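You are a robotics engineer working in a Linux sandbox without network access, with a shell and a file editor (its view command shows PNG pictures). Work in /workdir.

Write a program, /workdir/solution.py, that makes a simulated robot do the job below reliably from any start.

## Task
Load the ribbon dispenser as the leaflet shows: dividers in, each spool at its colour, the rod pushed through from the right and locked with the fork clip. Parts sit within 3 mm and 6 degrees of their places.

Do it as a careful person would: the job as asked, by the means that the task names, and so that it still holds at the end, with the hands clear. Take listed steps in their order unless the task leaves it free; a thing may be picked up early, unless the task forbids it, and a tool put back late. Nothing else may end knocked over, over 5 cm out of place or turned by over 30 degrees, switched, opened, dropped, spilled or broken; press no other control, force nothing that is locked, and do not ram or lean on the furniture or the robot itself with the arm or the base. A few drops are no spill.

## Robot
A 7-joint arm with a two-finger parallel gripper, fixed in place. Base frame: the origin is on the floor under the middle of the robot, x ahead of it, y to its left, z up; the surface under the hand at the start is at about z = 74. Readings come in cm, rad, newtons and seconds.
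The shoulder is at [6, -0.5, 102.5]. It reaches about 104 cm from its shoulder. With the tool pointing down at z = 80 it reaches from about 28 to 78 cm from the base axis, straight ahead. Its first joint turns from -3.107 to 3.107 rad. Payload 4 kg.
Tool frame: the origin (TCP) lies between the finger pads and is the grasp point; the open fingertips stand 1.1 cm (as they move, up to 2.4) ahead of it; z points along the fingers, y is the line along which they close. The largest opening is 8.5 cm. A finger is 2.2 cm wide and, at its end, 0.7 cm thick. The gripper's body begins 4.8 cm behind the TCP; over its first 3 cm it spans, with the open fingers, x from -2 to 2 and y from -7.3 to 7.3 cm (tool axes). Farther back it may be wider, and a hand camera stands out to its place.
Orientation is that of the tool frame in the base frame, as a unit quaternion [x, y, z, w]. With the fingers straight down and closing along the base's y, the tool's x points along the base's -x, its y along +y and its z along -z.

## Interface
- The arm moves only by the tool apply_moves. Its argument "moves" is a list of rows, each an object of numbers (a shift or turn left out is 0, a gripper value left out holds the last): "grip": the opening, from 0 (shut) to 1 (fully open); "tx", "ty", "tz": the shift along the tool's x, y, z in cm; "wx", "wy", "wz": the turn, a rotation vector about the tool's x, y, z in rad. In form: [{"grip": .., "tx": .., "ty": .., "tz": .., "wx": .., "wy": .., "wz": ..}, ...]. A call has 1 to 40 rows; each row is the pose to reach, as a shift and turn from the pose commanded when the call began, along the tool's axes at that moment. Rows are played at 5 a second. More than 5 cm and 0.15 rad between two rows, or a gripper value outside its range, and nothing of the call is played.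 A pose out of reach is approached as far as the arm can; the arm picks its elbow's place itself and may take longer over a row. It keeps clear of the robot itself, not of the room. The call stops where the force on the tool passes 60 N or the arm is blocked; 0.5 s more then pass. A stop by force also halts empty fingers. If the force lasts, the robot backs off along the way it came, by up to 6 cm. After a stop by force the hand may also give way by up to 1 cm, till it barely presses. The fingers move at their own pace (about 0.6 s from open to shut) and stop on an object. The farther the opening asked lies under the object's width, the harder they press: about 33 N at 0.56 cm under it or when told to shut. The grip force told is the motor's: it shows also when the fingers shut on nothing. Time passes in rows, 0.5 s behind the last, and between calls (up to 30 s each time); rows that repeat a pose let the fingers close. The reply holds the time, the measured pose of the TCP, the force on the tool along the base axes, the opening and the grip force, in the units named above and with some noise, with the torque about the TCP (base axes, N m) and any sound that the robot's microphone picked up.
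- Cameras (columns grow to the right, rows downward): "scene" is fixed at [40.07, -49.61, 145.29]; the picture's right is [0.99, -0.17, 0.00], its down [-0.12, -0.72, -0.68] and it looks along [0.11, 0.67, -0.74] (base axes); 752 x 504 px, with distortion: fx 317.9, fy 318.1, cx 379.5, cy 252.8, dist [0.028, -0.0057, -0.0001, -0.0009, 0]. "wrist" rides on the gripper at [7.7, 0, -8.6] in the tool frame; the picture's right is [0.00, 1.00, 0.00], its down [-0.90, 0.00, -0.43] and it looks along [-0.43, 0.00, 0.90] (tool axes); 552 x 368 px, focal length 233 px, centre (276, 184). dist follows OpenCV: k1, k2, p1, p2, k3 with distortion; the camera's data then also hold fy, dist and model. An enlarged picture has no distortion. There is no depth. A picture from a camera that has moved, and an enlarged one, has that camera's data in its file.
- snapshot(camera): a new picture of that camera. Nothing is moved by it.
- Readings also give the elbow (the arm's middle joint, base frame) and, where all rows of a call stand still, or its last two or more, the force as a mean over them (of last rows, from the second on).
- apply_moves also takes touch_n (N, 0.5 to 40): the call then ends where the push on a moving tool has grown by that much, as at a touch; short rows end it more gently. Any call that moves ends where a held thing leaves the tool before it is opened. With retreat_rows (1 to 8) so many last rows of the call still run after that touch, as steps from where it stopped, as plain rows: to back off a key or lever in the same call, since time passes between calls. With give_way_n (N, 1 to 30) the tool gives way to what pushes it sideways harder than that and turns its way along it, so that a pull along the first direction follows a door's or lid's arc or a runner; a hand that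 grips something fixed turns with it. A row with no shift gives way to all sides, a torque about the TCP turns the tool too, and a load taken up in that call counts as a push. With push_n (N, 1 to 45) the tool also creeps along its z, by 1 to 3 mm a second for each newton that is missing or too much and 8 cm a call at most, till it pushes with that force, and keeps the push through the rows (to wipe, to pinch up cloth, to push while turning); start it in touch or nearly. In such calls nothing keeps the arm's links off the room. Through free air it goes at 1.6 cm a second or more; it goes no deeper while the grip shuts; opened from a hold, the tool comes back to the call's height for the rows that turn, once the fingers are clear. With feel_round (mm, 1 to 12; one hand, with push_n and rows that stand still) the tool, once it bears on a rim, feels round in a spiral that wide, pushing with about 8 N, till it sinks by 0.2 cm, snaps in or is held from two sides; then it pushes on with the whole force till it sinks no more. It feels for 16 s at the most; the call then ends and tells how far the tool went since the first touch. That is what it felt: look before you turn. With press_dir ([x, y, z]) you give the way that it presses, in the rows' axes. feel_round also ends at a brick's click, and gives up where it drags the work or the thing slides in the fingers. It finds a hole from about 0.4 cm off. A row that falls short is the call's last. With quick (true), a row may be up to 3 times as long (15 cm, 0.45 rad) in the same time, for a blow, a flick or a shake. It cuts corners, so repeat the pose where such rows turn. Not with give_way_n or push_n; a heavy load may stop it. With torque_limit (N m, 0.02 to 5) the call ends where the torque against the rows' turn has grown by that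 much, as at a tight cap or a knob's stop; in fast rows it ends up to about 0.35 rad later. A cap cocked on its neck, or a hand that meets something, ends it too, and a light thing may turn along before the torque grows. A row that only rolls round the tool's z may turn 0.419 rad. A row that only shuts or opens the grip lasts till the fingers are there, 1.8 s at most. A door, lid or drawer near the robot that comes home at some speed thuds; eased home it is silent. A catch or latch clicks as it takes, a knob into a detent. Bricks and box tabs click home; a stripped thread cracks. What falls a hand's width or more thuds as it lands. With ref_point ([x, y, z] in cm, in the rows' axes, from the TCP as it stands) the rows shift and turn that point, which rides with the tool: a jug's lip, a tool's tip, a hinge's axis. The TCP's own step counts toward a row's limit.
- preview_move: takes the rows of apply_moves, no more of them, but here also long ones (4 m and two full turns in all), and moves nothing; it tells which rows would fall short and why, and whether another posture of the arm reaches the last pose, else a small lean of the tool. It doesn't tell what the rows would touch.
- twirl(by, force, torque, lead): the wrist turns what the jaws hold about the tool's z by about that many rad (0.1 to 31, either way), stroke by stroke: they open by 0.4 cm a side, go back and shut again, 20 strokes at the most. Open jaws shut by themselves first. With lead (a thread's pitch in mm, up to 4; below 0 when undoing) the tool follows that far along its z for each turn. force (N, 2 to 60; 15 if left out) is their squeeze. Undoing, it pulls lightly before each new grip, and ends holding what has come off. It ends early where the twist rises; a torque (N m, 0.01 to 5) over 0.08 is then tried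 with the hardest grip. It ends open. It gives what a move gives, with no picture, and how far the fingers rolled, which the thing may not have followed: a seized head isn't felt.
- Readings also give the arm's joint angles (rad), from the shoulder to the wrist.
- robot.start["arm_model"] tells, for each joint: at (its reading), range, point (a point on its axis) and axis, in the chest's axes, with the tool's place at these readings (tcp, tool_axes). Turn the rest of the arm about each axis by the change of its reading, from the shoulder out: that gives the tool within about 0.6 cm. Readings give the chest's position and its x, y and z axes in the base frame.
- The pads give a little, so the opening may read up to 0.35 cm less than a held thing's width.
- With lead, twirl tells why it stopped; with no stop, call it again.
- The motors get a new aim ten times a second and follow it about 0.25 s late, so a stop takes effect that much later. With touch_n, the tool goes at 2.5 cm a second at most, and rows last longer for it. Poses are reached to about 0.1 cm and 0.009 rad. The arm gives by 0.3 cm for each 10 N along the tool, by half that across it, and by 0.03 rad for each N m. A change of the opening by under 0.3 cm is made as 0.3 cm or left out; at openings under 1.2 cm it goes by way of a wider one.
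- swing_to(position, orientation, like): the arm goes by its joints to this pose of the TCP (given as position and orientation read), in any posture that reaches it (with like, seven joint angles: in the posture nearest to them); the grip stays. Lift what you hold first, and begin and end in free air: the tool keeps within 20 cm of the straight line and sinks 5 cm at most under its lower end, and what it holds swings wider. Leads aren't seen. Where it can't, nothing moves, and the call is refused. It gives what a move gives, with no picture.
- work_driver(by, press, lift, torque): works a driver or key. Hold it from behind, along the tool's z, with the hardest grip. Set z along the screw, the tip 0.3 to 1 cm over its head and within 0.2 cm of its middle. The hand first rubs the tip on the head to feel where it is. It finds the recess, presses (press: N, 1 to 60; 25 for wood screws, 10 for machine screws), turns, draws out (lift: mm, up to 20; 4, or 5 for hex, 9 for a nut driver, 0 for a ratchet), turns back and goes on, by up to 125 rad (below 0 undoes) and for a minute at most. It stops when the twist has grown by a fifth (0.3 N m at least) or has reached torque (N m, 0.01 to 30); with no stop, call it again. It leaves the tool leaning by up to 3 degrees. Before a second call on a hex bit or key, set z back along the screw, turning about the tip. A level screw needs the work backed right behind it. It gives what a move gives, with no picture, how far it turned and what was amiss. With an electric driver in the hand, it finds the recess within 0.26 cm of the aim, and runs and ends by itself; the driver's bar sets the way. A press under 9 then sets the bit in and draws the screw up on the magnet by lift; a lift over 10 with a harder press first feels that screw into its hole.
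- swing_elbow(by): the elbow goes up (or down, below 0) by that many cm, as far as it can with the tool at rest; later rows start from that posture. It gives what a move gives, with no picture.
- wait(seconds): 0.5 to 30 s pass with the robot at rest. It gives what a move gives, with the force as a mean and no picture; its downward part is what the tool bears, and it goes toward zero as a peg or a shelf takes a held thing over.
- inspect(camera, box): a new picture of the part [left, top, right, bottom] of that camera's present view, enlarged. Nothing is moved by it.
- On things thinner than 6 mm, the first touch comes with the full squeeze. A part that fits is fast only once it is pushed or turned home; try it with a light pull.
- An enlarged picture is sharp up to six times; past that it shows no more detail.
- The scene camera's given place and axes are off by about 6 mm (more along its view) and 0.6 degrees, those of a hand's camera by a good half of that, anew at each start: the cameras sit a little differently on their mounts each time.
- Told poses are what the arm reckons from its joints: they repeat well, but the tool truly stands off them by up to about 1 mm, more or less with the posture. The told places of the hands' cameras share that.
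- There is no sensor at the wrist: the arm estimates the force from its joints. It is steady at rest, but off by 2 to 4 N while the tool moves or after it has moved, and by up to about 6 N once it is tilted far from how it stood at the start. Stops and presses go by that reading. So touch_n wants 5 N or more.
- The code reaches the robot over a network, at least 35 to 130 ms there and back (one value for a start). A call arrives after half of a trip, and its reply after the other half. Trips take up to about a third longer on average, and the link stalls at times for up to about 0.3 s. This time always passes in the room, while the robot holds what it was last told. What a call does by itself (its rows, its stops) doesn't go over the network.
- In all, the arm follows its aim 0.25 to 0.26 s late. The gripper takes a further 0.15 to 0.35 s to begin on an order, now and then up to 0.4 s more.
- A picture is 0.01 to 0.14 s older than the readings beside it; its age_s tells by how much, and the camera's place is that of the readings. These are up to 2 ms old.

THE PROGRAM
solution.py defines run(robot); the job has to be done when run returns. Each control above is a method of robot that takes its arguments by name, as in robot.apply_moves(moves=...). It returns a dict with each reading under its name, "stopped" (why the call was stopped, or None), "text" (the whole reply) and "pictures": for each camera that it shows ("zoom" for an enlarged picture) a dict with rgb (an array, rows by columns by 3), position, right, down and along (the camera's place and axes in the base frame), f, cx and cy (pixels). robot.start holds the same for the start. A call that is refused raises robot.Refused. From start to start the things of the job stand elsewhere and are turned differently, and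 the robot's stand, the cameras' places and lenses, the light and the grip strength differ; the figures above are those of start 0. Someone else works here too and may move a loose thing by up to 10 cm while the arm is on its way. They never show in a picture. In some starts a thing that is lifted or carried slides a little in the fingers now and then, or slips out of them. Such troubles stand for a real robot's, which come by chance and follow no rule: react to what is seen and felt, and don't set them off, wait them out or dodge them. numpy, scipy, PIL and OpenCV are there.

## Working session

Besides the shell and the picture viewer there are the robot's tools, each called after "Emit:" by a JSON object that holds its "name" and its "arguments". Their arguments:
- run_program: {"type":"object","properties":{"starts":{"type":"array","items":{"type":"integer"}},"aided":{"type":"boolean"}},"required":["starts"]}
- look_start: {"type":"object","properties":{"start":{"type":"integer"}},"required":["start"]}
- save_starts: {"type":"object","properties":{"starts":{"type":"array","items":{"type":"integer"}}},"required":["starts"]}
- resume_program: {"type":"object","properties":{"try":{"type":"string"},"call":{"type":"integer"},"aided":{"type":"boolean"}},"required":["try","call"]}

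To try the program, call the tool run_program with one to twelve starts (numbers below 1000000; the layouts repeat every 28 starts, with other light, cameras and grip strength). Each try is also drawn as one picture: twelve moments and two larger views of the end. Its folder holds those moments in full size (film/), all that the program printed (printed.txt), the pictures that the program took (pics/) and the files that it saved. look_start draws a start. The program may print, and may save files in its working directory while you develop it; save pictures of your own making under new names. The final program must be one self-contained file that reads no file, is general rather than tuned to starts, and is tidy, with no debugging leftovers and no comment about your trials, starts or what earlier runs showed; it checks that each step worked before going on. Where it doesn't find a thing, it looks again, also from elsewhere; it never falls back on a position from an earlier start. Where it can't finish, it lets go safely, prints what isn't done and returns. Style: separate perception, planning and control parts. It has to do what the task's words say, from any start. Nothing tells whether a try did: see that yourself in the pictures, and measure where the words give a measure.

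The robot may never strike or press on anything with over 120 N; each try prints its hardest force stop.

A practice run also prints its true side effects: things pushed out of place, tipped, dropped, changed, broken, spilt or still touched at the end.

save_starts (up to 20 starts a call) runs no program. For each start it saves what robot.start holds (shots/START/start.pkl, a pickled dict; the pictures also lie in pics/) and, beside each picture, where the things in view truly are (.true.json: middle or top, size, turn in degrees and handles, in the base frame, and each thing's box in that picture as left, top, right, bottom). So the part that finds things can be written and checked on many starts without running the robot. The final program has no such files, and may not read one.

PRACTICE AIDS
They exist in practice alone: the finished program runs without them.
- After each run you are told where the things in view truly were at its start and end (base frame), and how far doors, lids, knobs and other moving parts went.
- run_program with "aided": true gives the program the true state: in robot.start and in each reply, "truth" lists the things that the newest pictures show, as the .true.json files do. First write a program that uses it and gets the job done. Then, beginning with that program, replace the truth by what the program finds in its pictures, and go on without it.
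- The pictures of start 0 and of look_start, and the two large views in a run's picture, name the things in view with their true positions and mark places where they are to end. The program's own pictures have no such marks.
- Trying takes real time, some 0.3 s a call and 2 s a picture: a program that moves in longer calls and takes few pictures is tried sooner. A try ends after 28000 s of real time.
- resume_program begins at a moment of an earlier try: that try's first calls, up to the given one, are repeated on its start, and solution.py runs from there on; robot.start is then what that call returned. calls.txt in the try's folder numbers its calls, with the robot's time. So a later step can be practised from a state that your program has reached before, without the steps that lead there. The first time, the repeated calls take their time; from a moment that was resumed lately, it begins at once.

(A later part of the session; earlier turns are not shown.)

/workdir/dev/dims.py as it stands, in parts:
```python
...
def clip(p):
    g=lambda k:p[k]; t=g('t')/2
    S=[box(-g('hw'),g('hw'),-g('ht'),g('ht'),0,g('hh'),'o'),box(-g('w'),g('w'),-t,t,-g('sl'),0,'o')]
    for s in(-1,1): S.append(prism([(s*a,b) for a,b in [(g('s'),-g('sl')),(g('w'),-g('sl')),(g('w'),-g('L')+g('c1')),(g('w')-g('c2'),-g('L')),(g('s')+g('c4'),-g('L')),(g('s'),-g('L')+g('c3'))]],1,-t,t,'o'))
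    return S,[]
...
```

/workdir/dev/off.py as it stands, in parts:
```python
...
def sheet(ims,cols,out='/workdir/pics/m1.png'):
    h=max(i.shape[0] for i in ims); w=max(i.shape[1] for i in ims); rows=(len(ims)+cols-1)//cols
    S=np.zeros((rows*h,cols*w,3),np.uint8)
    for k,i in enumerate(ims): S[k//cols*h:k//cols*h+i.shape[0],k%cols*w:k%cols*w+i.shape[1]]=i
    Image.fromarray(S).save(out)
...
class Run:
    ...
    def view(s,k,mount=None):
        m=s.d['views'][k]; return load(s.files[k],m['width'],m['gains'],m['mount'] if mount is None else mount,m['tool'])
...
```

```bash
cd /workdir; cat src/g_plan.py
```

```text
# --------------------------------------------------------------------------
# Planning: reach, routes, grasps and places to put things
# --------------------------------------------------------------------------

SHOULDER = np.array([6.0, -0.5, 102.5])
UPPER_ARM, FOREARM, HAND_LENGTH = 42.1, 31.45, 30.95
HAND_DOWN = turn(EX, 180)  # fingers down, camera on the side of +x
OPEN = 8.5
GRAZE, BRUSH = -0.08, -0.45  # the least room for the hand in a plan, and with a part that it already holds


def posture(T):
    """The easiest joint angles with the elbow upright for a tool pose, and their strain.

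    The strain is 0 at ease, and infinite out of reach or beyond the end of a joint.
    """
    wrist = place(T, (0, 0, -HAND_LENGTH)) - SHOULDER
    span = np.linalg.norm(wrist)
    if not 28 < span < 72.3:
        return None, np.inf
    swing = np.arctan2(wrist[1], wrist[0])
    lean = np.arccos(wrist[2] / span) - np.arccos((UPPER_ARM ** 2 + span ** 2 - FOREARM ** 2) / (2 * UPPER_ARM * span))
    bend = np.arccos((span ** 2 - UPPER_ARM ** 2 - FOREARM ** 2) / (2 * UPPER_ARM * FOREARM))
    R = (Rotation.from_euler("ZY", [swing, lean + bend]).as_matrix().T @ T[:3, :3]) * (-1, -1, 1)
    options = []
    for side in (1, -1):
        roll, twist = -np.arctan2(side * R[1, 2], side * R[0, 2]), -np.arctan2(side * R[2, 1], -side * R[2, 0])
        flex = side * np.arccos(np.clip(R[2, 2], -1, 1))
        shares = [(1.0 - bend) / 0.7, (abs(roll) - 1.1) / 1.0, min(0.5 - flex, 0.4) / 0.5,
                  (abs(flex) - 1.6) / 0.35, (abs(twist) - 1.9) / 0.95]
        options.append((np.array([swing, lean, 0, bend, roll, flex, twist]),
                        np.inf if max(shares) > 1 else float(np.sum(np.maximum(shares, 0) ** 2))))
    return min(options, key=lambda option: option[1])


def strain(T):
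    return posture(T)[1]


def lean_and_twist(T):
    """A tool's lean from the vertical as a rotation vector, and its twist about the vertical."""
    axis = np.cross(-EZ, T[:3, 2])
    lean = unit(axis) * np.radians(angle_between(-EZ, T[:3, 2]))
    twist = heading(Rotation.from_rotvec(-lean).apply(T[:3, 0]))
    outward = heading(place(T, (0, 0, -HAND_LENGTH)) - SHOULDER)
    return lean, outward + (twist - outward + 180) % 360 - 180


def between(start, goal):
    """Tool poses from one to the other that never twist the wrist across the end of its range."""
    (lean_a, twist_a), (lean_b, twist_b) = lean_and_twist(start), lean_and_twist(goal)
    count = 1 + int(max(np.linalg.norm(goal[:3, 3] - start[:3, 3]) / 4.2,
                        (np.radians(abs(twist_b - twist_a)) + np.linalg.norm(lean_b - lean_a)) / 0.14))
    return [nudge(np.r_[start[:3, 3] + s * (goal - start)[:3, 3], lean_a + s * (lean_b - lean_a)])
            @ turn(EZ, twist_a + s * (twist_b - twist_a)) @ HAND_DOWN for s in np.linspace(0, 1, count + 1)]


def lowest(T, load=None):
    """The height of the lowest point of the hand and of what it holds."""
    points = [fingers_shape(0).corners, fingers_shape(OPEN).corners, hand_body_shape().corners]
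    if load is not None:
        points.append(load)
    return place(T, np.vstack(points))[:, 2].min()


def route(start, goal, floor, load=None):
    """Poses that lead up, across with everything above the floor, and down to the goal."""
    start, end = (raised(T, max(floor - lowest(T, load), 0)) for T in (start, goal))
    return [raised(T, max(floor - lowest(T, load), 0)) for T in between(start, end)] + [goal]


def overlooks():
    """Tool poses, in pairs, from which the camera sees the back and the front of the bench."""
    places = ((60, -10), (50, 14), (62, 18), (50, -18), (60, 2), (46, 28))
    tilts = cycle([turn(EY, -23) @ HAND_DOWN, turn(EY, -15) @ HAND_DOWN])
    return [moved(R, (x, y, TABLE_Z + 46) - place(R, CAMERA_MOUNT[:3, 3])) for (x, y), R in zip(places, tilts)]


def ring_of_vantages(point, floor):
    """Tool poses from which the camera sees a point from three sides."""
    outward = turn(EZ, heading(point - SHOULDER))
    return [vantage(point, 21, floor, like=outward @ turn(EY, -tilt) @ turn(EZ, twist) @ HAND_DOWN)
            for tilt, twist in ((8, 85), (25, 0), (8, -85))]


def vantage(point, distance, floor, load=None, like=None, aside=0.0):
    """A tool pose from which the camera sees a point just above the fingertips."""
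    sight = CAMERA_MOUNT @ turn(EX, 7) @ shift(aside, 0, distance)
    outward = turn(EZ, heading(point - SHOULDER))
    options = [(0.0, like)] if like is not None else []
    options += [(0.5 + abs(tilt - 18) / 40, outward @ turn(EY, -tilt) @ HAND_DOWN) for tilt in range(-12, 43, 6)]
    poses = []
    for cost, R in options:
        T = pose(R[:3, :3], point - R[:3, :3] @ sight[:3, 3])
        T = raised(T, max(floor - lowest(T, load), 0))
        poses.append((cost + 0.6 * strain(T), T))
    cost, T = min(poses, key=lambda option: option[0])
    if cost == np.inf:
        raise Setback("no place to look from")
    return T


def likeliest(patches, last_seen, searched):
    """Where to look among (place, area) patches: at one of a part's size, near by and not yet searched."""
    def doubt(patch):
        near, area = patch
        return (abs(np.log(area / 8)) + np.linalg.norm((near - last_seen)[:2]) / 10
                + 1.5 * sum(np.linalg.norm((near - spot)[:2]) < 2.5 for spot in searched))

    return min(patches, key=doubt)[0]


@dataclass(eq=False)
class Grasp:
    tool: np.ndarray  # in the part's frame
    width: float
    opening: float
    cost: float
    to_seat: bool = True


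def pinch(point, approach, closing, width, depth):
    """The tool pose that has a point on the pads' middle line, so far behind the fingertips."""
    R = np.c_[np.cross(closing, approach), closing, approach]
    return pose(R, point - R[:, 2] * (finger_reach(width) - depth))


def slanted_pinch(z, far_face, slant, width):
    """Pads on the sides of a flat part, slanted out of its plane, down to its far face."""
    T = pinch(np.array([0, 0, z]), turn(EX, slant)[:3, :3] @ -EZ, EX, width, 0)
    into, tip = np.sign(slant) * EY, finger_reach(width)
    low_side = np.sign(T[:3, 0] @ into) * min((90 - abs(slant)) / 35, 1)
    T = T @ shift(-0.95 * low_side, 0, 0.15)
    corners = place(T, [(-1.09, 0, tip), (1.09, 0, tip)])
    return moved(T, into * (far_face - (corners @ into).max()))


@lru_cache(maxsize=None)
def grasps_of(kind):
    """The ways to hold a part, apart from those that its symmetries give."""
    def about(axis, degrees):
        return turn(axis, degrees)[:3, :3] @ -EZ

    def both(angles):
        return sorted({s * a for a in angles for s in (-1, 1)})

    if kind == "divider":
        return ([Grasp(pinch(np.array([0, 0, z]), about(EY, a), EY, 0.37, depth), 0.37, opening,
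                       abs(a) / 40 + cost, abs(a) < 50)
                 for a in both((0, 8, 14, 20, 28, 40, 60, 85))
                 for z, depth, opening, cost in ((4.1, 1.1, 1.7, 0), (4.6, 0.7, 1.5, 0.7), (4.6, 0.2, 1.3, 1.5))]
                + [Grasp(slanted_pinch(4.35, 0.14, a, 2.36), 2.36, 3.5, 1.5 + abs(abs(a) - 45) / 30, abs(a) < 60)
                   for a in both((35, 45, 55, 70, 90))]
                + [Grasp(slanted_pinch(0.85, 0.14, a, 5.8), 5.8, 7.0, 4, False) for a in both((70, 90))]
                + [Grasp(pinch(np.array([x, 0, z]), about(EY, a), EY, 0.37, 0.3), 0.37, 1.4, 4, False)
                   for x, z, angles in ((2.2, 1, (60, 90, 135, 180)), (-2.2, 1, (-60, -90, -135, 180)),
                                        (0, 0.7, (150, 180, -150))) for a in angles])
    if kind == "spool":
        return ([Grasp(pinch(np.zeros(3), about(EX, a), EX, 4.9, 0.5 + abs(a) / 50), 4.9, opening,
                       abs(a) / 15 + cost, a == 0)
                 for a in both((0, 15, 30)) for opening, cost in ((6.8, 0), (5.7, 0.5))]
                + [Grasp(slanted_pinch(0, 0.9, a, 4.9), 4.9, opening, 2 + abs(abs(a) - 45) / 30 + cost, False)
                   for a in both((35, 45, 55, 70, 90)) for opening, cost in ((6.8, 0), (5.7, 0.5))])
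    if kind == "rod":
        return ([Grasp(pinch(np.array([0, -1.6, 0]), about(EX, a), -EX, 2.36, 0.45), 2.36, 4.0, cost)
                 for a, cost in ((21, 0), (18, 0.4))]
                + [Grasp(pinch(np.array([0, y, 0]), about(EX, a), s * EX, width, 0.4), width, width + 1.3,
                         2 + abs(a) / 20 + y / 10, False)
                   for y, width in ((-1.25, 2.36), (2.5, 1.0), (6, 1.0), (9, 1.0))
                   for a in both((0, 20)) for s in (-1, 1)])
    return ([Grasp(slanted_pinch(z, 0.5, a, 2.94), 2.94, opening, abs(abs(a) - 45) / 20 + cost + z - 0.8, abs(a) < 62)
             for a in both((35, 40, 45, 52, 60, 75, 90)) for z in (0.8, 1.3)
             for opening, cost in ((4.4, 0), (3.6, 0.6))]
            + [Grasp(slanted_pinch(z, far_face, a, 2.94), 2.94, 4.0, cost, False)
               for z in (-1, -2.5, -3.7) for a in both((70, 90)) for far_face, cost in ((0.8, 3), (0.15, 4))]
            + [Grasp(pinch(np.array([0, 0, 0.9]), about(EY, a), EY, 1.16, 0.4), 1.16, 2.4,
                     2.5 + abs(a) / 40, abs(a) < 50) for a in both((0, 20, 45, 70, 90))])


def symmetries(kind):
    """The turns that leave a part looking the same."""
    flips = [np.eye(4)] if kind == "rod" else [np.eye(4), turn(EZ, 180)]
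    rolls = range(0, 360, 10) if kind in ("rod", "spool") else [0]
    return [turn(EY, roll) @ flip for roll in rolls for flip in flips]


@dataclass(eq=False)
class Target:
    """A place for a part, which it enters from so far off along a way."""
    pose: np.ndarray
    way: np.ndarray
    standoff: float
    fixture: Thing = None
    is_final: bool = False
    cost: float = 0.0


@dataclass
class Plan:
    pick: np.ndarray
    grasp: Grasp
    cost: float


def pose_cost(T):
    lean = angle_between(T[:3, 2], -EZ)
    return np.inf if lean > 65 else strain(T) + (lean / 40) ** 2


def hand_room(T, width, placed):
    """The least gap that the fingers, at this opening, and the hand's body keep."""
    return min(clearance(fingers_shape(width), T, placed, 0.6), clearance(hand_body_shape(), T, placed, 1.3) - 0.7)


def pick_cost(scene, part, T, grasp):
    """What it costs to come down on a part at this tool pose; infinite if the hand has no room."""
    others = scene.placed(part)
    lifted = [(part.shape, raised(part.pose, 0.1))]
    if strain(raised(T, 9)) == np.inf or hand_room(T, grasp.width, others) < GRAZE:
        return np.inf
    room = min(hand_room(raised(T, h), grasp.opening, others + lifted) for h in (0.15, 1.2, 3, 6))
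    return np.inf if room < 0.08 else 2 * (0.6 - room)


def place_cost(scene, part, T, grasp, target, least_room):
    """What it costs to bring the hand to this tool pose along the target's way, and off it."""
    others, hover = scene.placed(part), 0.0  # how far over the table the part hangs when the fingers touch it
    if target.fixture is None:
        hover = max(-hand_room(T, grasp.width, []), -hand_room(T, release_opening(grasp), []), 0)
    T = raised(T, hover)
    far = moved(T, target.way * target.standoff)
    if max(strain(raised(far, 6)), strain(raised(T, 6))) == np.inf:
        return np.inf
    way_in = [moved(T, target.way * back) for back in np.arange(0, target.standoff, 1.2)] + [far, raised(far, 4)]
    way_out = [raised(T, height) for height in (0, 1.5, 3, 5)]
    room = np.inf
    for U, width in chain(product(way_out, [release_opening(grasp)]), product(way_in, [grasp.width])):
        room = min(room, hand_room(U, width, others))
        if room < least_room:
            return np.inf
    dragging = max(0.35 - room, 0) if target.way[2] < 0.5 else 0  # on a level way a graze takes the thing along
    return strain(far) + 2 * (0.6 - room) + 8 * (hover + dragging)


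def release_opening(grasp):
    return min(grasp.opening, grasp.width + 1.1)


def cheapest(options, true_cost, patience=60):
    """Of (rough cost, option) pairs, the option that costs least once the rest of its cost is added."""
    best, choice = np.inf, None
    for k, (cost, option) in enumerate(sorted((o for o in options if o[0] < np.inf), key=lambda o: o[0])):
        if cost >= best or (choice is not None and k > patience):
            break
        cost += true_cost(option)
        if cost < best:
            best, choice = cost, option
    return best, choice


def plan_place(scene, part, grasp, targets, least_room=GRAZE):
    """The best target for a part in this grasp: (cost, (target, turn of the part in it))."""
    options = [(target.cost + pose_cost(target.pose @ turned @ grasp.tool), (target, turned))
               for target in targets if grasp.to_seat or not target.is_final
               for turned in symmetries(part.kind)
               if (target.pose @ turned @ grasp.tool)[2, 2] < -0.4]

    def rest_of_cost(option):
        target, turned = option
        return place_cost(scene, part, target.pose @ turned @ grasp.tool, grasp, target, least_room)

    return cheapest(options, rest_of_cost, 6)


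def levelled(part):
    """The pose of a flat part that leans sideways, as if its raised side lay as low as the other."""
    x, _, z = part.pose[:3, :3].T
    level = unit(np.cross(EZ, z))
    level *= np.sign(level @ x)
    return raised(pose(np.c_[level, np.cross(z, level), z], part.pose[:3, 3]), -abs(x[2]) * part.shape.high[0])


def pick_frames(part):
    """The frames in which to lay out a part's grasps, with their costs; level pads miss no thin edge."""
    if part.kind in ("rod", "spool"):
        return [(pose(facing(part.pose[:3, 1], 0)[:3, :3], part.pose[:3, 3]), 0)]
    if abs(part.pose[2, 1]) > 0.9 and abs(part.pose[2, 0]) > 0.06:
        return [(levelled(part), 0), (part.pose, 1.5)]
    return [(part.pose, 0)]


def plan_transfer(scene, part, targets):
    """The best way to take a part so that it can be put at one of the targets, or None."""
    tools = [(P @ turned @ grasp.tool, grasp, cost) for P, cost in pick_frames(part)
             for grasp in grasps_of(part.kind) for turned in symmetries(part.kind)]
    options = [(cost + grasp.cost + pose_cost(T), (T, grasp)) for T, grasp, cost in tools if T[2, 2] < -0.4]

    @lru_cache(maxsize=None)
    def onward_cost(grasp):
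        return plan_place(scene, part, grasp, targets)[0]

    def rest_of_cost(option):
        onward = onward_cost(option[1])
        return onward + pick_cost(scene, part, *option) if onward < np.inf else np.inf

    cost, pick = cheapest(options, rest_of_cost, 25)
    return pick and Plan(*pick, cost)


def free_spot(scene, part, offsets):
    """A point of the table, near the middle of the bench, with room at these offsets from it."""
    spots = scene.bare_spots
    for shape, T in scene.placed(part):
        spots = spots[shape.depth(place(inv(T), spots + EZ * 0.5)) > 1]
    if not len(spots):
        return None
    grid = np.round(spots[:, :2] - spots[:, :2].min(0)).astype(int) + 1
    bare = np.zeros(grid.max(0) + 2, bool)
    bare[tuple(grid.T)] = True
    room = ndimage.distance_transform_edt(bare)
    least = np.min([ndimage.map_coordinates(room, (grid + offset[:2]).T, order=0) for offset in offsets], axis=0)
    score = np.minimum(least, 8) - 0.12 * np.abs(np.hypot(*spots[:, :2].T) - 57)
    score -= 0.04 * np.linalg.norm(spots - scene.dispenser.pose[:3, 3], axis=1)
    return spots[score.argmax()] if least[score.argmax()] > 3 else None


def table_targets(scene, part, upright=False):
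    """Places on the bare table from which a part is easy to take in the grasp that seats it."""
    lying = shift(z=SPOOL_RADIUS) if upright else LYING[part.kind]
    targets = []
    for degrees in (0, 25, -25, 50, -50, 90, -90):
        if part is scene.rod:
            R = turn(EZ, heading(scene.dispenser.pose[:3, 0]) + degrees)
            spot = free_spot(scene, part, [R[:3, 1] * y for y in (-9, -4, 0, 5, 10)])
        else:
            spot = free_spot(scene, part, [np.zeros(3)])
            R = None if spot is None else turn(EZ, heading(spot - SHOULDER) + degrees - 90)
        if spot is not None:
            targets.append(Target(shift(*spot) @ R @ lying, EZ, 2.0, cost=abs(degrees) / 50))
    return targets


def rest_targets(scene, part):
    """The free places for a part in the rest that it came from."""
    rest = {"divider": scene.rack, "spool": scene.spool_rest}.get(part.kind)
    if rest is None or rest.pose is None:
        return []
    others = scene.placed(part, rest)
    return [Target(T, EZ, 2.5, rest) for T in scene.seats(rest, part)[::3]
            if clearance(part.shape, raised(T, 1.5), others, 1.8) > 1.5]


def leading_on(scene, part, targets):
    """Those of the targets from which a part could be taken on to its seat, with the cost of that added."""
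    before, found = part.pose, []
    for target in targets:
        part.pose = target.pose
        plan = plan_transfer(scene, part, final_targets(scene, part))
        if plan:
            found.append(replace(target, cost=target.cost + plan.cost))
    part.pose = before
    return found


def stopovers(scene, part, use_rest=True):
    """Lists of places, best first, where a part can be set down to be taken in a better grasp."""
    if use_rest:
        yield leading_on(scene, part, rest_targets(scene, part))
    for upright in (True, False) if part.kind == "spool" else (False,):
        yield leading_on(scene, part, table_targets(scene, part, upright))


def rod_target(scene):
    """The rod's seat; over a rest that stands under its way it comes in a little downhill, so that the knob clears."""
    rests = scene.placed(scene.dispenser, *scene.parts)
    room = min(clearance(ROD, scene.rod_seat(back), rests) for back in range(20))
    T = scene.rod_seat() @ turn(EX, -1 if room < 0.2 else 0)
    return Target(T, -T[:3, 1], ROD_LENGTH + 1.5, scene.dispenser, True)


def final_targets(scene, part):
    """The seat in the dispenser that a part goes to next."""
    if part is scene.rod:
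        return [rod_target(scene)]
    if part is scene.clip:
        prongs_first = shift(z=CLIP_HEAD / 2) @ turn(EX, -9) @ shift(z=-CLIP_HEAD / 2)
        return [Target(scene.clip_seat() @ prongs_first, EZ, 5.8, scene.dispenser, True)]
    return [Target(T, EZ, 3.5 if part.kind == "divider" else 6.5, scene.dispenser, True)
            for T in scene.vacant(scene.homes(part), part)[:1]]


def rod_target_like(scene, T):
    """The rod's target, rolled as a rod in this pose is."""
    target = rod_target(scene)
    return replace(target, pose=min((target.pose @ turned for turned in symmetries("rod")),
                                    key=lambda U: angle_between(U[:3, 2], T[:3, 2])))


def due_parts(scene):
    """The parts that may go in next, in the leaflet's order; one that lies in the way comes first."""
    waiting = [part for part in scene.parts if not scene.is_home(part)]
    return sorted((part for part in waiting if part.kind == waiting[0].kind),
                  key=lambda part: part.pose is None or not scene.in_dispenser(part))


def plan_part(scene, part):
    """How to take a part to its seat, or else to a stopover."""
    for targets in chain([final_targets(scene, part)], stopovers(scene, part)):
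        plan = plan_transfer(scene, part, targets)
        if plan:
            return plan
    return None


def next_part(scene):
    """The part to take next: one that can be reached, if there is such."""
    due = due_parts(scene)
    found = [part for part in due if part.pose is not None]
    if not found:
        raise Setback(f"the {due[0].name} was not found")
    return next((part for part in found[:-1] if plan_part(scene, part)), found[-1])


def plan_put(scene, part, grasp, misses):
    """Where the held part goes: its seat, after some misses a stopover, at last any bare spot."""
    first = [final_targets(scene, part)] if misses < 3 and part in due_parts(scene) else []
    for targets in chain(first, stopovers(scene, part, misses < 5), [table_targets(scene, part)]):
        _, choice = plan_place(scene, part, grasp, targets, BRUSH)
        if choice:
            target, turned = choice
            return replace(target, pose=target.pose @ turned)
    raise Setback(f"there is no room for the {part.name}")


def plan_push(scene, grasp, target):
    """The rod's target with the roll that suits the rest of its way, where the arm is less stretched."""
    target = replace(target, standoff=12.5)
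    _, choice = plan_place(scene, scene.rod, grasp, [target], BRUSH)
    return replace(target, pose=target.pose @ choice[1]) if choice else target


def plan_press(scene):
    """The tool pose that has the shut fingertips on the clip's head."""
    head = place(scene.clip.pose, (0, 0, CLIP_HEAD))
    tools = [pinch(head, -EZ, side * scene.dispenser.pose[:3, k], 0, 0) for k in (0, 1) for side in (-1, 1)]
    return min(tools, key=lambda T: strain(T) + strain(raised(T, 6)))
```

```bash
cd /workdir; grep -n "put rod\|let_go\|Looking again" runs/032_start355/log.txt | head -60; wc runs/032_start355/log.txt
```

```text
47:let_go @47 t90 lean 1 left [0.01 -0.02 -0.08 | -0.1 0.0 0.1]
62:let_go @68 t119 lean 1 left [-0.01 -0.00 -0.11 | -0.0 0.4 -0.1]
77:let_go @89 t146 lean 1 left [0.03 -0.03 -0.02 | -0.1 -0.3 -0.1]
92:let_go @110 t174 lean 1 left [-0.00 -0.01 -0.04 | -0.3 0.1 -0.3]
114:let_go @135 t210 lean 1 left [-0.08 0.03 -0.08 | -0.2 -0.0 0.1]
129:let_go @156 t240 lean 1 left [0.01 0.03 -0.09 | -0.1 0.1 -0.1]
144:let_go @177 t273 lean 0 left [-0.04 -0.02 -0.04 | -0.2 0.1 -0.2]
159:let_go @198 t305 lean 0 left [0.01 -0.02 0.00 | -0.1 -0.1 0.2]
174:let_go @219 t339 lean 0 left [0.00 0.00 -0.03 | -0.0 0.0 -0.0]
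252:let_go @339 t552 lean 19 left [-0.03 -15.90 -0.02 | -0.1 -0.1 -0.1]
  434  5435 31880 runs/032_start355/log.txt
```

```bash
cd /workdir; sed -n 176,300p runs/032_start355/log.txt | cut -c1-190
```

```text
   fit#235 measure pink [79] d [-0.04 -0.01 0.07 | 0.1 0.0 -0.2] e0.79 t0.95 s0.81
   fit#236 measure pink [79] d [-0.00 0.00 0.00 | -0.0 0.0 -0.0] e0.79 t0.95 s0.81
review @223 t343 
   fit#237 look_over dispenser [80, 81] d [0.03 0.05 0.04 | 0.0 0.0 -0.1] e0.80 t0.61 s0.75
   find_seated red spool #238 [62.33 9.01 78.01 | -2.9 0.3 -5.7] e0.70 t0.88 s0.89
   find_seated yellow spool #239 [62.03 6.30 78.03 | 0.1 0.1 -5.5] e0.75 t0.87 s0.89
   find_seated green spool #240 [61.83 3.50 77.98 | -0.2 0.2 -5.7] e0.79 t0.91 s0.87
   find_seated blue spool #241 [61.50 0.51 77.99 | -0.5 0.2 -5.4] e0.75 t0.81 s0.86
   find_seated pink spool #242 [61.22 -2.15 77.84 | 0.2 0.1 -5.7] e0.73 t0.95 s0.82
   fit#243 look_over dispenser [80, 81] d [-0.00 0.00 0.01 | -0.0 -0.0 -0.0] e0.82 t0.86 s0.49
pick @227 t349 rod
   fit#244 measure rod [82, 83] d [0.05 0.02 0.02 | 0.1 -0.0 -0.0] e0.68 t0.86 s1.00
   fit#245 measure rod [83] d [-0.01 0.00 -0.01 | -0.0 0.0 0.0] e0.67 t0.90 s1.00
   plan w2.4 o4.0 c0.0 tool [60.95 -30.63 78.2 lean 23 cost 1.2 cpu 0.4
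   fit#246 measure rod [82, 83, 84] d [-0.01 -0.01 -0.02 | 0.0 0.0 0.1] e0.63 t0.88 s1.00
   fit#247 measure rod [84] d [-0.05 -0.10 0.03 | -0.0 -0.0 0.0] e0.63 t0.92 s1.00
   fit#248 measure_held rod [85] d [0.18 0.03 -0.10 | -0.0 3.8 -0.1] e0.76 t0.98 s1.00
   fit#249 fit_held_rod rod [85] d [-0.06 -0.04 0.11 | -0.0 -0.2 -0.2] e0.64 t0.97 s1.00
   fit#250 fit_held_rod rod [85] d [-0.02 -0.00 0.03 | -0.0 -0.1 -0.0] e0.64 t0.97 s1.00
put @238 t366 rod
   fit#251 measure_held rod [86, 87] d [0.23 0.00 -0.41 | 0.0 0.9 0.1] e0.66 t0.99 s0.50
   fit#252 fit_held_rod rod [86, 87] d [0.01 -0.00 -0.02 | 0.0 0.0 -0.0] e0.66 t0.99 s0.50
   fit#253 fit_held_rod rod [86, 87] d [0.01 -0.00 -0.01 | 0.0 0.0 -0.0] e0.66 t0.99 s0.50
   fit#254 measure_fixture dispenser [86, 87] d [-0.01 -0.05 0.06 | -0.0 -0.0 -0.1] e0.65 t0.72 s0.57
   glide @246 touch off [-0.12 -0.92  0.13] F [0.4, -1.2, 0.3] 
   glide @247 touch off [-0.12 -0.9   0.15] F [0.2, -0.6, -0.1] 
   glide @249 touch off [-0.05 -0.9   0.08] F [0.3, -0.2, 0.2] 
   glide @251 touch off [-0.02 -0.88  0.3 ] F [0.4, 0.0, 2.8] 
draw_rod_out @251 t397 
   glide @253 touch off [ 1.89 18.05  0.02] F [1.4, -0.6, 2.1] 
   glide @255 touch off [ 1.84 17.91 -0.27] F [1.6, 2.2, -0.5] 
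   fit#255 sees dispenser [88] d [-0.03 -0.00 -0.07 | 0.0 -0.0 0.2] e0.59 t0.83 s0.69
put @260 t417 rod
   fit#256 measure_held rod [89, 90] d [-0.04 0.00 -0.04 | 0.0 -0.5 0.1] e0.66 t0.99 s0.50
   fit#257 fit_held_rod rod [89, 90] d [0.01 -0.00 -0.01 | 0.0 0.0 -0.0] e0.66 t0.99 s0.50
   fit#258 fit_held_rod rod [89, 90] d [0.00 -0.00 -0.00 | 0.0 0.0 -0.0] e0.66 t0.99 s0.50
   fit#259 measure_fixture dispenser [89, 90] d [-0.03 -0.00 -0.05 | 0.0 -0.0 0.1] e0.71 t0.58 s0.58
   glide @268 touch off [-0.09 -1.36  0.24] F [-0.6, 1.6, 3.0] 
   glide @269 touch off [-0.07 -0.95  0.25] F [0.2, -1.2, 3.4] 
   glide @271 touch off [-0.08 -0.92  0.07] F [0.9, -1.0, 0.6] 
   glide @273 touch off [-0.06 -0.93  0.46] F [0.9, 0.4, 0.2] 
draw_rod_out @273 t445 
   glide @275 touch off [ 1.89 17.71  0.27] F [0.7, 2.9, 0.9] 
   glide @277 touch off [ 1.82 17.89  0.02] F [1.3, 2.8, 0.3] 
   glide @279 touch off [ 1.9  17.75  0.53] F [0.9, 2.9, 2.8] 
   glide @281 touch off [ 1.71 17.76  0.44] F [0.9, 3.7, 2.9] 
   glide @283 touch off [ 1.36 11.47  0.33] F [1.6, 3.2, 0.7] 
   glide @285 touch off [0.89 8.82 0.28] F [0.6, 3.3, -0.2] 
   fit#260 sees dispenser [91] d [-0.00 -0.01 0.03 | -0.0 -0.0 -0.1] e0.70 t0.72 s0.72
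put @289 t474 rod
   fit#261 measure_held rod [92, 93] d [-0.02 -0.01 -0.06 | -0.0 -1.3 -0.0] e0.57 t0.99 s0.50
   fit#262 fit_held_rod rod [92, 93] d [-0.00 -0.00 0.00 | 0.0 0.0 -0.0] e0.57 t0.99 s0.50
   fit#263 fit_held_rod rod [92, 93] d [0.00 0.00 -0.01 | 0.0 0.0 0.0] e0.57 t0.99 s0.50
   fit#264 measure_fixture dispenser [92, 93] d [0.00 -0.03 0.06 | -0.0 -0.0 -0.0] e0.70 t0.67 s0.57
   glide @297 touch off [ 0.   -0.91  0.46] F [-0.3, -2.4, 1.5] 
   glide @298 touch off [-0.01 -0.88  0.48] F [0.3, -1.9, -0.4] 
   glide @300 touch off [ 0.02 -0.86  0.41] F [-0.2, -0.8, -1.2] 
   glide @302 touch off [ 0.   -0.86  0.68] F [-0.7, -0.5, -0.8] 
draw_rod_out @302 t502 
   glide @304 touch off [ 1.92 17.69  0.52] F [1.9, 1.8, -0.8] 
   glide @306 touch off [ 1.91 17.97  0.26] F [0.7, 1.2, -2.1] 
   glide @308 touch off [ 1.89 16.98  0.69] F [0.2, 1.8, 1.3] 
   glide @311 touch off [0.28 3.33 0.91] F [1.3, 1.5, -0.2] 
   glide @313 touch off [0.31 3.28 1.01] F [1.1, 2.3, -0.9] 
   glide @315 touch off [0.34 3.28 0.85] F [0.0, 2.7, -0.9] 
   glide @317 touch off [0.24 3.36 1.08] F [0.3, 2.3, 0.1] 
   glide @319 touch off [0.32 3.31 0.86] F [0.1, 2.6, -1.3] 
   glide @321 touch off [0.37 3.37 0.91] F [1.9, 2.7, -0.5] 
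   glide @323 touch off [0.3  3.32 0.8 ] F [0.3, 2.4, -1.0] 
   glide @325 touch off [0.28 3.31 0.87] F [0.3, 1.5, -0.7] 
   glide @327 touch off [0.18 3.35 0.98] F [-0.1, 2.4, -1.4] 
   glide @329 touch off [0.23 3.31 0.93] F [0.4, 1.8, -1.9] 
   glide @331 touch off [0.21 3.3  0.79] F [1.8, 2.0, -0.8] 
   glide @333 touch off [0.35 3.34 1.04] F [0.7, 2.4, -0.2] 
   glide @335 touch off [0.15 3.33 0.88] F [-0.3, 2.1, 0.2] 
   glide @337 touch off [0.27 3.22 0.96] F [1.1, 1.9, -1.0] 
let_go @339 t552 lean 19 left [-0.03 -15.90 -0.02 | -0.1 -0.1 -0.1]
   fit#265 measure_fixture dispenser [95, 96] d [0.03 0.03 -0.06 | 0.0 0.0 0.1] e0.82 t0.86 s0.49
   fit#266 measure rod [95, 96] d [-0.02 -0.05 -0.01 | -0.0 -0.0 -0.1] e0.00 t0.00 s0.00
   fit#267 measure rod [96] d [-0.05 0.00 -0.03 | 0.0 -0.0 0.0] e0.00 t0.00 s0.00
SETBACK @345 the rod is not where it should be
take_stock @346 t563 
   find_fixture dispenser #293 [61.70 3.39 73.99 | 0.0 0.0 -5.8] e0.75 t0.51 s1.00
   find_fixture rack #309 [73.50 2.95 73.97 | 0.0 0.0 0.0] e0.61 t0.97 s0.71
   find_fixture spool_rest #321 [43.56 8.66 73.99 | 0.0 0.0 166.2] e0.50 t0.97 s0.93
   find_fixture rod_rest #329 [58.74 -20.60 73.99 | 0.0 0.0 14.6] e0.60 t0.95 s1.00
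   fit#330 look_over dispenser [99, 100] d [0.06 0.02 -0.01 | 0.0 0.0 0.0] e0.81 t0.85 s0.49
   find_seated rod #334 [60.00 -17.04 77.23 | 1.0 -0.1 -6.1] e0.64 t0.49 s0.11
   fit#335 look_over dispenser [99, 100] d [-0.00 -0.00 -0.02 | 0.0 0.0 -0.0] e0.81 t0.85 s0.49
   find_seated rod #339 [60.01 -17.04 77.23 | 1.0 -0.0 -6.0] e0.64 t0.49 s0.11
   fit#340 look_over rack [101, 102] d [0.08 0.01 -0.04 | 0.0 0.0 0.0] e0.61 t0.98 s1.00
   fit#341 look_over rack [101, 102] d [0.00 0.00 -0.06 | 0.0 0.0 -0.0] e0.61 t0.98 s1.00
   fit#342 look_over spool_rest [103, 104] d [-0.17 -0.01 -0.04 | 0.0 0.0 0.2] e0.64 t1.00 s1.00
   fit#343 look_over spool_rest [103, 104] d [-0.00 0.00 -0.04 | 0.0 0.0 -0.0] e0.64 t1.00 s1.00
   fit#344 look_over rod_rest [105, 106] d [0.06 -0.01 -0.01 | 0.0 0.0 -0.3] e0.56 t0.96 s1.00
   fit#345 look_over rod_rest [105, 106] d [0.00 0.00 -0.02 | 0.0 0.0 0.0] e0.56 t0.96 s1.00
   find_loose rod #359 [58.69 -16.18 77.49 | -12.6 2.1 -16.4] e0.33 t0.21 s1.00
   find_loose rod #366 [59.36 -6.68 75.64 | 0.2 2.5 -174.1] e0.33 t0.61 s0.73
   find_loose rod #373 [59.36 -6.68 75.64 | 0.2 2.5 -174.1] e0.33 t0.61 s0.73
   find_loose rod #380 [59.40 -19.57 75.85 | 0.5 2.8 -6.5] e0.65 t0.95 s1.00
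   find_loose clip #387 [66.47 20.57 74.43 | 61.9 -72.7 -78.7] e0.58 t0.99 s1.00
pick @382 t623 rod
   fit#389 measure rod [115, 116] d [-0.02 -0.07 -0.16 | -0.5 -0.0 0.5] e0.60 t0.97 s1.00
   fit#390 measure rod [116] d [-0.02 0.00 0.03 | 0.0 0.0 -0.0] e0.53 t0.96 s1.00
   plan w2.4 o4.0 c0.0 tool [59.20 -21.92 77.5 lean 21 cost 1.2 cpu 0.2
   fit#391 measure rod [115, 116, 117] d [-0.01 0.04 0.07 | 0.0 -0.0 -0.1] e0.60 t0.96 s1.00
   fit#392 measure rod [117] d [-0.02 0.00 0.00 | -0.0 0.0 0.0] e0.67 t0.97 s1.00
   fit#393 measure_held rod [118] d [-0.26 0.01 -0.47 | -0.1 -1.9 -1.0] e0.32 t0.76 s1.00
   fit#394 measure_held rod [118] d [0.60 -0.00 -0.96 | 2.1 -10.3 1.2] e0.36 t0.65 s1.00
   fit#395 fit_held_rod rod [118] d [0.04 -0.02 -0.01 | -0.0 -0.0 -0.1] e0.24 t0.81 s1.00
   fit#396 fit_held_rod rod [118] d [0.02 -0.01 -0.03 | -0.0 0.0 -0.0] e0.25 t0.81 s1.00
SETBACK @393 the rod does not sit in the fingers as it should
take_stock @393 t640 
   find_fixture dispenser #426 [40.62 58.48 74.03 | 0.0 0.0 89.8] e0.26 t0.74 s0.61
SETBACK @397 the dispenser was not found
take_stock @397 t648 
   find_fixture dispenser #452 [74.28 2.16 74.00 | 0.0 0.0 179.9] e0.34 t0.53 s0.69
   find_fixture rack #468 [43.00 10.32 74.00 | 0.0 0.0 166.2] e0.21 t0.72 s0.78
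   find_fixture spool_rest #484 [43.64 8.62 73.98 | 0.0 0.0 166.2] e0.53 t0.93 s0.77
   find_fixture rod_rest #498 [58.73 -20.58 73.99 | 0.0 0.0 14.4] e0.61 t0.97 s1.00
   fit#499 look_over dispenser [123, 124] d [0.27 -0.21 -0.00 | 0.0 0.0 0.3] e0.20 t0.52 s0.50
   fit#500 look_over dispenser [123, 124] d [0.01 0.00 0.00 | 0.0 0.0 -0.0] e0.19 t0.54 s0.49
SETBACK @405 the dispenser is not where it was
take_stock @405 t673 
   find_fixture dispenser #526 [74.26 1.70 73.99 | 0.0 0.0 0.1] e0.37 t0.62 s0.68
```

```bash
cd /workdir; cat dev/off.py; ls runs/032_start355 | head; ls runs/032_start355/pics | wc -l; cat dev/shim.py 2>/dev/null | head -120; cat mk.py
```

```text
"""offline helpers"""
import glob,json,sys,time,pickle,os
sys.path.insert(0,'/workdir')
exec(''.join(open(f).read() for f in sorted(glob.glob('/workdir/src/*.py'))))
from PIL import Image
np.set_printoptions(precision=2,suppress=True,linewidth=160)
def load(png,width=8.5,gains=None,mount=CAMERA_MOUNT,tool=None):
    j=json.load(open(png[:-4]+'.json')); rgb=np.array(Image.open(png).convert('RGB'))
    cam=pose(Rotation.from_matrix(np.c_[j['right'],j['down'],j['along']]).as_matrix(),j['position'])
    if gains is None: gains=wood_gains(rgb)
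    v=View((rgb*gains/255).astype(np.float32),j['f'],(j['cx']-.5,j['cy']-.5),cam@inv(CAMERA_MOUNT) if tool is None else tool,width,mount); v.gains=gains
    return v
def overlay(view,items,scale=1,hiders=()):
    im=cv2.resize(np.clip(view.image*255,0,255).astype(np.uint8),None,fx=scale,fy=scale,interpolation=cv2.INTER_CUBIC)
    cols=[(0,255,0),(255,0,255),(0,255,255),(255,255,0),(255,0,0)]
    for k,(s,T) in enumerate(items):
        t=Trace(view,s,T,[h for h in list(hiders)+list(items) if h[1] is not T],2000)
        for p in (t.pixels+.5)*scale-.5: cv2.circle(im,(int(p[0]*8),int(p[1]*8)),7,cols[k%5],-1,cv2.LINE_AA,3)
    return im
def sheet(ims,cols,out='/workdir/pics/m1.png'):
    h=max(i.shape[0] for i in ims); w=max(i.shape[1] for i in ims); rows=(len(ims)+cols-1)//cols
    S=np.zeros((rows*h,cols*w,3),np.uint8)
    for k,i in enumerate(ims): S[k//cols*h:k//cols*h+i.shape[0],k%cols*w:k%cols*w+i.shape[1]]=i
    Image.fromarray(S).save(out)
def show6(T): d=difference(T); return np.r_[d[:3],np.degrees(d[3:])]
def tone_picture(v):
    pal=dict(wood=(120,90,40),white=(255,255,255),grey=(110,130,150),black=(0,0,0),red=(255,0,0),orange=(255,140,0),yellow=(255,255,0),green=(0,200,0),blue=(0,0,255),pink=(255,130,220))
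    L=np.stack([v.tone(t)*(1.05 if t=='black' else 1) for t in pal]+[np.full(v.image.shape[:2],0.4)]); return np.array(list(pal.values())+[(0,255,255)],np.uint8)[L.argmax(0)]
SH=dict(dispenser=DISPENSER,divider=DIVIDER,rod=ROD,clip=CLIP,rack=RACK,spool_rest=SPOOL_REST,rod_rest=ROD_REST,**SPOOLS)
class Run:
    def __init__(s,name):
        s.dir=glob.glob(f'/workdir/runs/{name}*')[0]; s.d=pickle.load(open(s.dir+'/dev.pkl','rb'))
        s.files=[f for f in sorted(glob.glob(s.dir+'/pics/*.png'),key=lambda f:int(os.path.basename(f).split('_')[0])) if not os.path.basename(f).startswith('000_')]
        s.files=s.files[-len(s.d['views']):] if len(s.files)>len(s.d['views']) else s.files
    def view(s,k,mount=None):
        m=s.d['views'][k]; return load(s.files[k],m['width'],m['gains'],m['mount'] if mount is None else mount,m['tool'])
    def fit(s,n):
        f=dict(s.d['fits'][n]); f['shape']=SH[f['shape']]; f['hiders']=[(SH[a],T) for a,T in f['hiders'] if a in SH]; f['vs']=[s.view(k) for k in f['views']]; return f
    def show(s,n,scale=1,both=False):
        f=s.fit(n); return [overlay(v,[(f['shape'],f['pose'])]+([(f['shape'],f['T'])] if both else []),scale,f['hiders']) for v in f['vs']]
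    def refit(s,n,slack=None):
        f=s.fit(n); return fit_shape(f['shape'],f['T'],f['vs'],f['slack'] if slack is None else slack,f['hiders'],f['frame'])
def scene_of(S):
    sc=Scene()
    for t,p in zip(sc.fixtures+[sc.leaflet]+sc.parts,S['poses']): t.pose=p
    if S['leaf'] is not None: sc.leaflet.shape=Shape([Solid(S['leaf'][:4],S['leaf'][4:],'print')],step=2.0)
    sc.bay_colours=S['colours']; sc.bare_spots=S['bare'].astype(float)
    if S['in_hand'] is not None: sc.in_hand=sc.parts[S['in_hand']]
    return sc
def state(R,call): return [s for s in R.d['states'] if s['call']==call][-1]
calls.txt
dev.pkl
film
film.png
log.txt
pics
printed.txt
solution.py
394


# ---------------- dev shim (not part of the solution) ----------------
import pickle as _pk, time as _tm, traceback as _tb
_LOG=open('log.txt','w'); _VIEWS=[]; _STATE=[]; _L=[None]; _N=[0]
def _log(*a): print(*a,file=_LOG,flush=True)
def _s6(T):
    if T is None: return 'None'
    d=difference(T); return '[%.2f %.2f %.2f | %.1f %.1f %.1f]'%(*d[:3],*np.degrees(d[3:]))
def _name(shape):
    for k,v in list(globals().items())+list(SPOOLS.items()):
        if v is shape and k[0]!='_': return k.lower()
    return '?'
_ov=Camera._view
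def _view(self,p):
    v=_ov(self,p); v.k=len(_VIEWS); _VIEWS.append(dict(tool=v.tool,width=v.width,mount=self.mount,gains=self.gains,call=_N[0])); return v
Camera._view=_view
_of=fit_shape; _FITS=[]
def fit_shape(shape,T,views,slack,hiders=(),frame=None):
    f=_of(shape,T,views,slack,hiders,frame); import sys; who=sys._getframe(1).f_code.co_name
    if who=='<listcomp>': who=sys._getframe(2).f_code.co_name
    ks=[getattr(v,'k',-1) for v in views]
    _FITS.append(dict(who=who,shape=_name(shape),T=T,views=ks,slack=slack,hiders=[(_name(s),U) for s,U in hiders],frame=frame,pose=f.pose,q=(f.edges,f.tones,f.seen)))
    if who not in('find_fixture','find_loose','find_seated','grounded'):
        F=T@shift(*shape.middle) if frame is None else frame
        _log('   fit#%d'%(len(_FITS)-1),who,_name(shape),ks,'d',_s6(inv(F)@f.pose@inv(T)@F),'e%.2f t%.2f s%.2f'%(f.edges,f.tones,f.seen))
    return f
def _wrapfit(n):
    o=globals()[n]
    def w(*a,**k):
        f=o(*a,**k)
        if f.pose is not None: _log('  ',n,getattr(a[0],'name',None) or _name(a[0]),'#%d'%(len(_FITS)-1),_s6(f.pose),'e%.2f t%.2f s%.2f'%(f.edges,f.tones,f.seen))
        return f
    globals()[n]=w
for _n in('find_fixture','find_loose','find_seated'): _wrapfit(_n)
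def _snap(tag):
    L=_L[0]; sc=L.scene
    _STATE.append(dict(tag=tag,call=_N[0],poses=[t.pose for t in sc.fixtures+[sc.leaflet]+sc.parts],leaf=None if sc.leaflet.shape is None else sc.leaflet.shape.corners,
        colours=sc.bay_colours,in_hand=None if sc.in_hand is None else sc.parts.index(sc.in_hand),bare=sc.bare_spots.astype(np.int8),mount=L.camera.mount,gains=L.camera.gains,aim=L.arm.aim,
        grasp=None if L.grasp is None else dict(L.grasp.__dict__)))
def _wrap(cls,n,show=lambda *a:'',snap=False):
    o=getattr(cls,n)
    def w(self,*a,**k):
        if snap: _snap(n)
        _log('%s @%d t%.0f'%(n,_N[0],_L[0].arm.reading['time']),show(*a))
        try: return o(self,*a,**k)
        except Setback as e:
            if not hasattr(e,'told'): e.told=1; _log('SETBACK @%d'%_N[0],e)
            raise
    setattr(cls,n,w)
_wrap(Lookout,'take_stock'); _wrap(Lookout,'review'); _wrap(Loader,'draw_rod_out'); _wrap(Loader,'finish',snap=True); _wrap(Loader,'press_clip',snap=True)
_wrap(Loader,'pick',lambda p:p.name,True)
_opp=plan_part
def plan_part(sc,p):
    import sys; t=_tm.process_time(); pl=_opp(sc,p)
    if sys._getframe(1).f_code.co_name=='pick':
        _snap('plan')
        if pl: _log('   plan w%.1f o%.1f c%.1f tool %s lean %.0f cost %.1f cpu %.1f'%(pl.grasp.width,pl.grasp.opening,pl.grasp.cost,_s6(pl.pick@inv(HAND_DOWN))[:18],angle_between(pl.pick[:3,2],-EZ),pl.cost,_tm.process_time()-t))
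    return pl
_onp=next_part
def next_part(sc):
    try: return _onp(sc)
    except Setback as e: _snap('next'); _log('SETBACK @%d'%_N[0],e); raise
_wrap(Loader,'put',lambda p:p.name,True); _wrap(Loader,'let_go',lambda p,t:'lean %.0f left %s'%(angle_between(_L[0].arm.pose[:3,2],-EZ),_s6(inv(t.pose)@_L[0].arm.pose@inv(_L[0].grasp.tool))))
_og=Arm.glide
def _glide(self,*p,**k):
    r=_og(self,*p,**k)
    if r!='done': _log('   glide @%d'%_N[0],r,'off',np.round((self.pose-p[-1])[:3,3],2),'F',self.reading['force'],'' if r=='touch' else self.reading['text'][-260:].replace('\n',' '))
    return r
Arm.glide=_glide
class _R:
    def __init__(s,r): s._r=r; s.start=r.start; s.Refused=r.Refused
    def __getattr__(s,n):
        f=getattr(s._r,n)
        def w(**k):
            _N[0]+=1; o=f(**k)
            for l in o['text'].split('\n'):
                if any(x in l for x in('sound','heard','click','thud')): _log('   SOUND @%d'%_N[0],l[:100])
            if n=='swing_to': _log('   swing @%d'%_N[0])
            return o
        return w
_oi=Loader.__init__
def _init(self,robot):
    _oi(self,robot); _L[0]=self
    if globals().get('_RESUME'): _restore(self,_pk.loads(bytes.fromhex(_RESUME)),robot)
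Loader.__init__=_init
def _restore(L,S,robot):
    sc=L.scene; A=lambda v:None if v is None else np.array(v)
    for t,p in zip(sc.fixtures+[sc.leaflet]+sc.parts,S['poses']): t.pose=A(p)
    if S['leaf'] is not None: sc.leaflet.shape=Shape([Solid(S['leaf'][:4],S['leaf'][4:],'print')],step=2.0)
    sc.bay_colours=S['colours']; sc.bare_spots=np.frombuffer(S['bare'],np.int8).reshape(-1,3).astype(float); L.camera.mount=A(S['mount']); L.camera.gains=A(S['gains']); L.arm.aim=A(S['aim'])
    _N[0]=S['call']; L.camera.snapshot()
    if S['in_hand'] is not None:
        sc.in_hand=sc.parts[S['in_hand']]; g=dict(S['grasp']); g['tool']=A(g['tool']); L.hold(inv(g['tool']),Grasp(**g))
    L.in_doubt=False
    while L.to_review and sc.are_home(L.to_review[0]): L.to_review.pop(0)
_orun=run
def run(robot):
    import builtins,collections
    said=collections.Counter(); globals()['print']=lambda *a,**k: builtins.print(*a,**k) if k else said.update([' '.join(map(str,a)).replace('Looking again: the ','')])
    try: _orun(_R(robot))
    except Exception: builtins.print(_tb.format_exc()[-700:]); _log(_tb.format_exc())
    finally:
        builtins.print(' | '.join(k+('x%d'%n if n>1 else '') for k,n in said.items()))
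        _log('cpu %.0f calls %d pics %d'%(_tm.process_time(),_N[0],len(_VIEWS)))
        _pk.dump(dict(views=_VIEWS,fits=_FITS,states=_STATE),open('dev.pkl','wb'))

MOST_STEPS=50
"""mk.py [final] | [extra files...] [resume=try:stateindex]"""
import sys,glob,pickle,numpy as np
s=''.join(open(f).read() for f in sorted(glob.glob('/workdir/src/*.py')))
a=sys.argv[1:]
if a!=['final']:
    s+=open('/workdir/dev/shim.py').read()
    for x in a:
        if x.startswith('resume='):
            t,c=x[7:].split(':'); S=[k for k in pickle.load(open(f'/workdir/runs/{t}/dev.pkl','rb'))['states'] if k['call']==int(c)][-1]
            def plain(v): return v.tolist() if isinstance(v,(np.ndarray,np.generic)) else [plain(u) for u in v] if isinstance(v,list) else {k:plain(u) for k,u in v.items()} if isinstance(v,dict) else v
            S['bare']=S['bare'].tobytes(); s+='\n_RESUME=%r\n'%pickle.dumps(plain(S),3).hex()
        else: s+='\n'+open(x).read()
open('/workdir/solution.py','w').write(s)
compile(s,'solution.py','exec')
```

```bash
cd /workdir; python3 -c "
exec(open('dev/off.py').read())
R=Run('032_start355')
ks=[87,88,95,96,99,115,117,118,119]
sheet([np.clip(R.view(k).image*255,0,255).astype(np.uint8) for k in ks],3)
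" && echo ok; sed -n 238,256p runs/032_start355/calls.txt | cut -c1-220
```

```text
ok
238 366.3 s inspect
239 370.2 s apply_moves
240 373.0 s apply_moves
241 373.0 s inspect
242 373.1 s inspect
243 376.9 s apply_moves
244 380.3 s apply_moves
245 383.0 s apply_moves
246 390.2 s apply_moves
247 391.6 s apply_moves
248 392.8 s apply_moves
249 394.2 s apply_moves
250 395.4 s apply_moves
251 396.8 s apply_moves
252 398.0 s apply_moves
253 399.5 s apply_moves
254 400.4 s apply_moves
255 401.9 s apply_moves
256 402.8 s apply_moves
```

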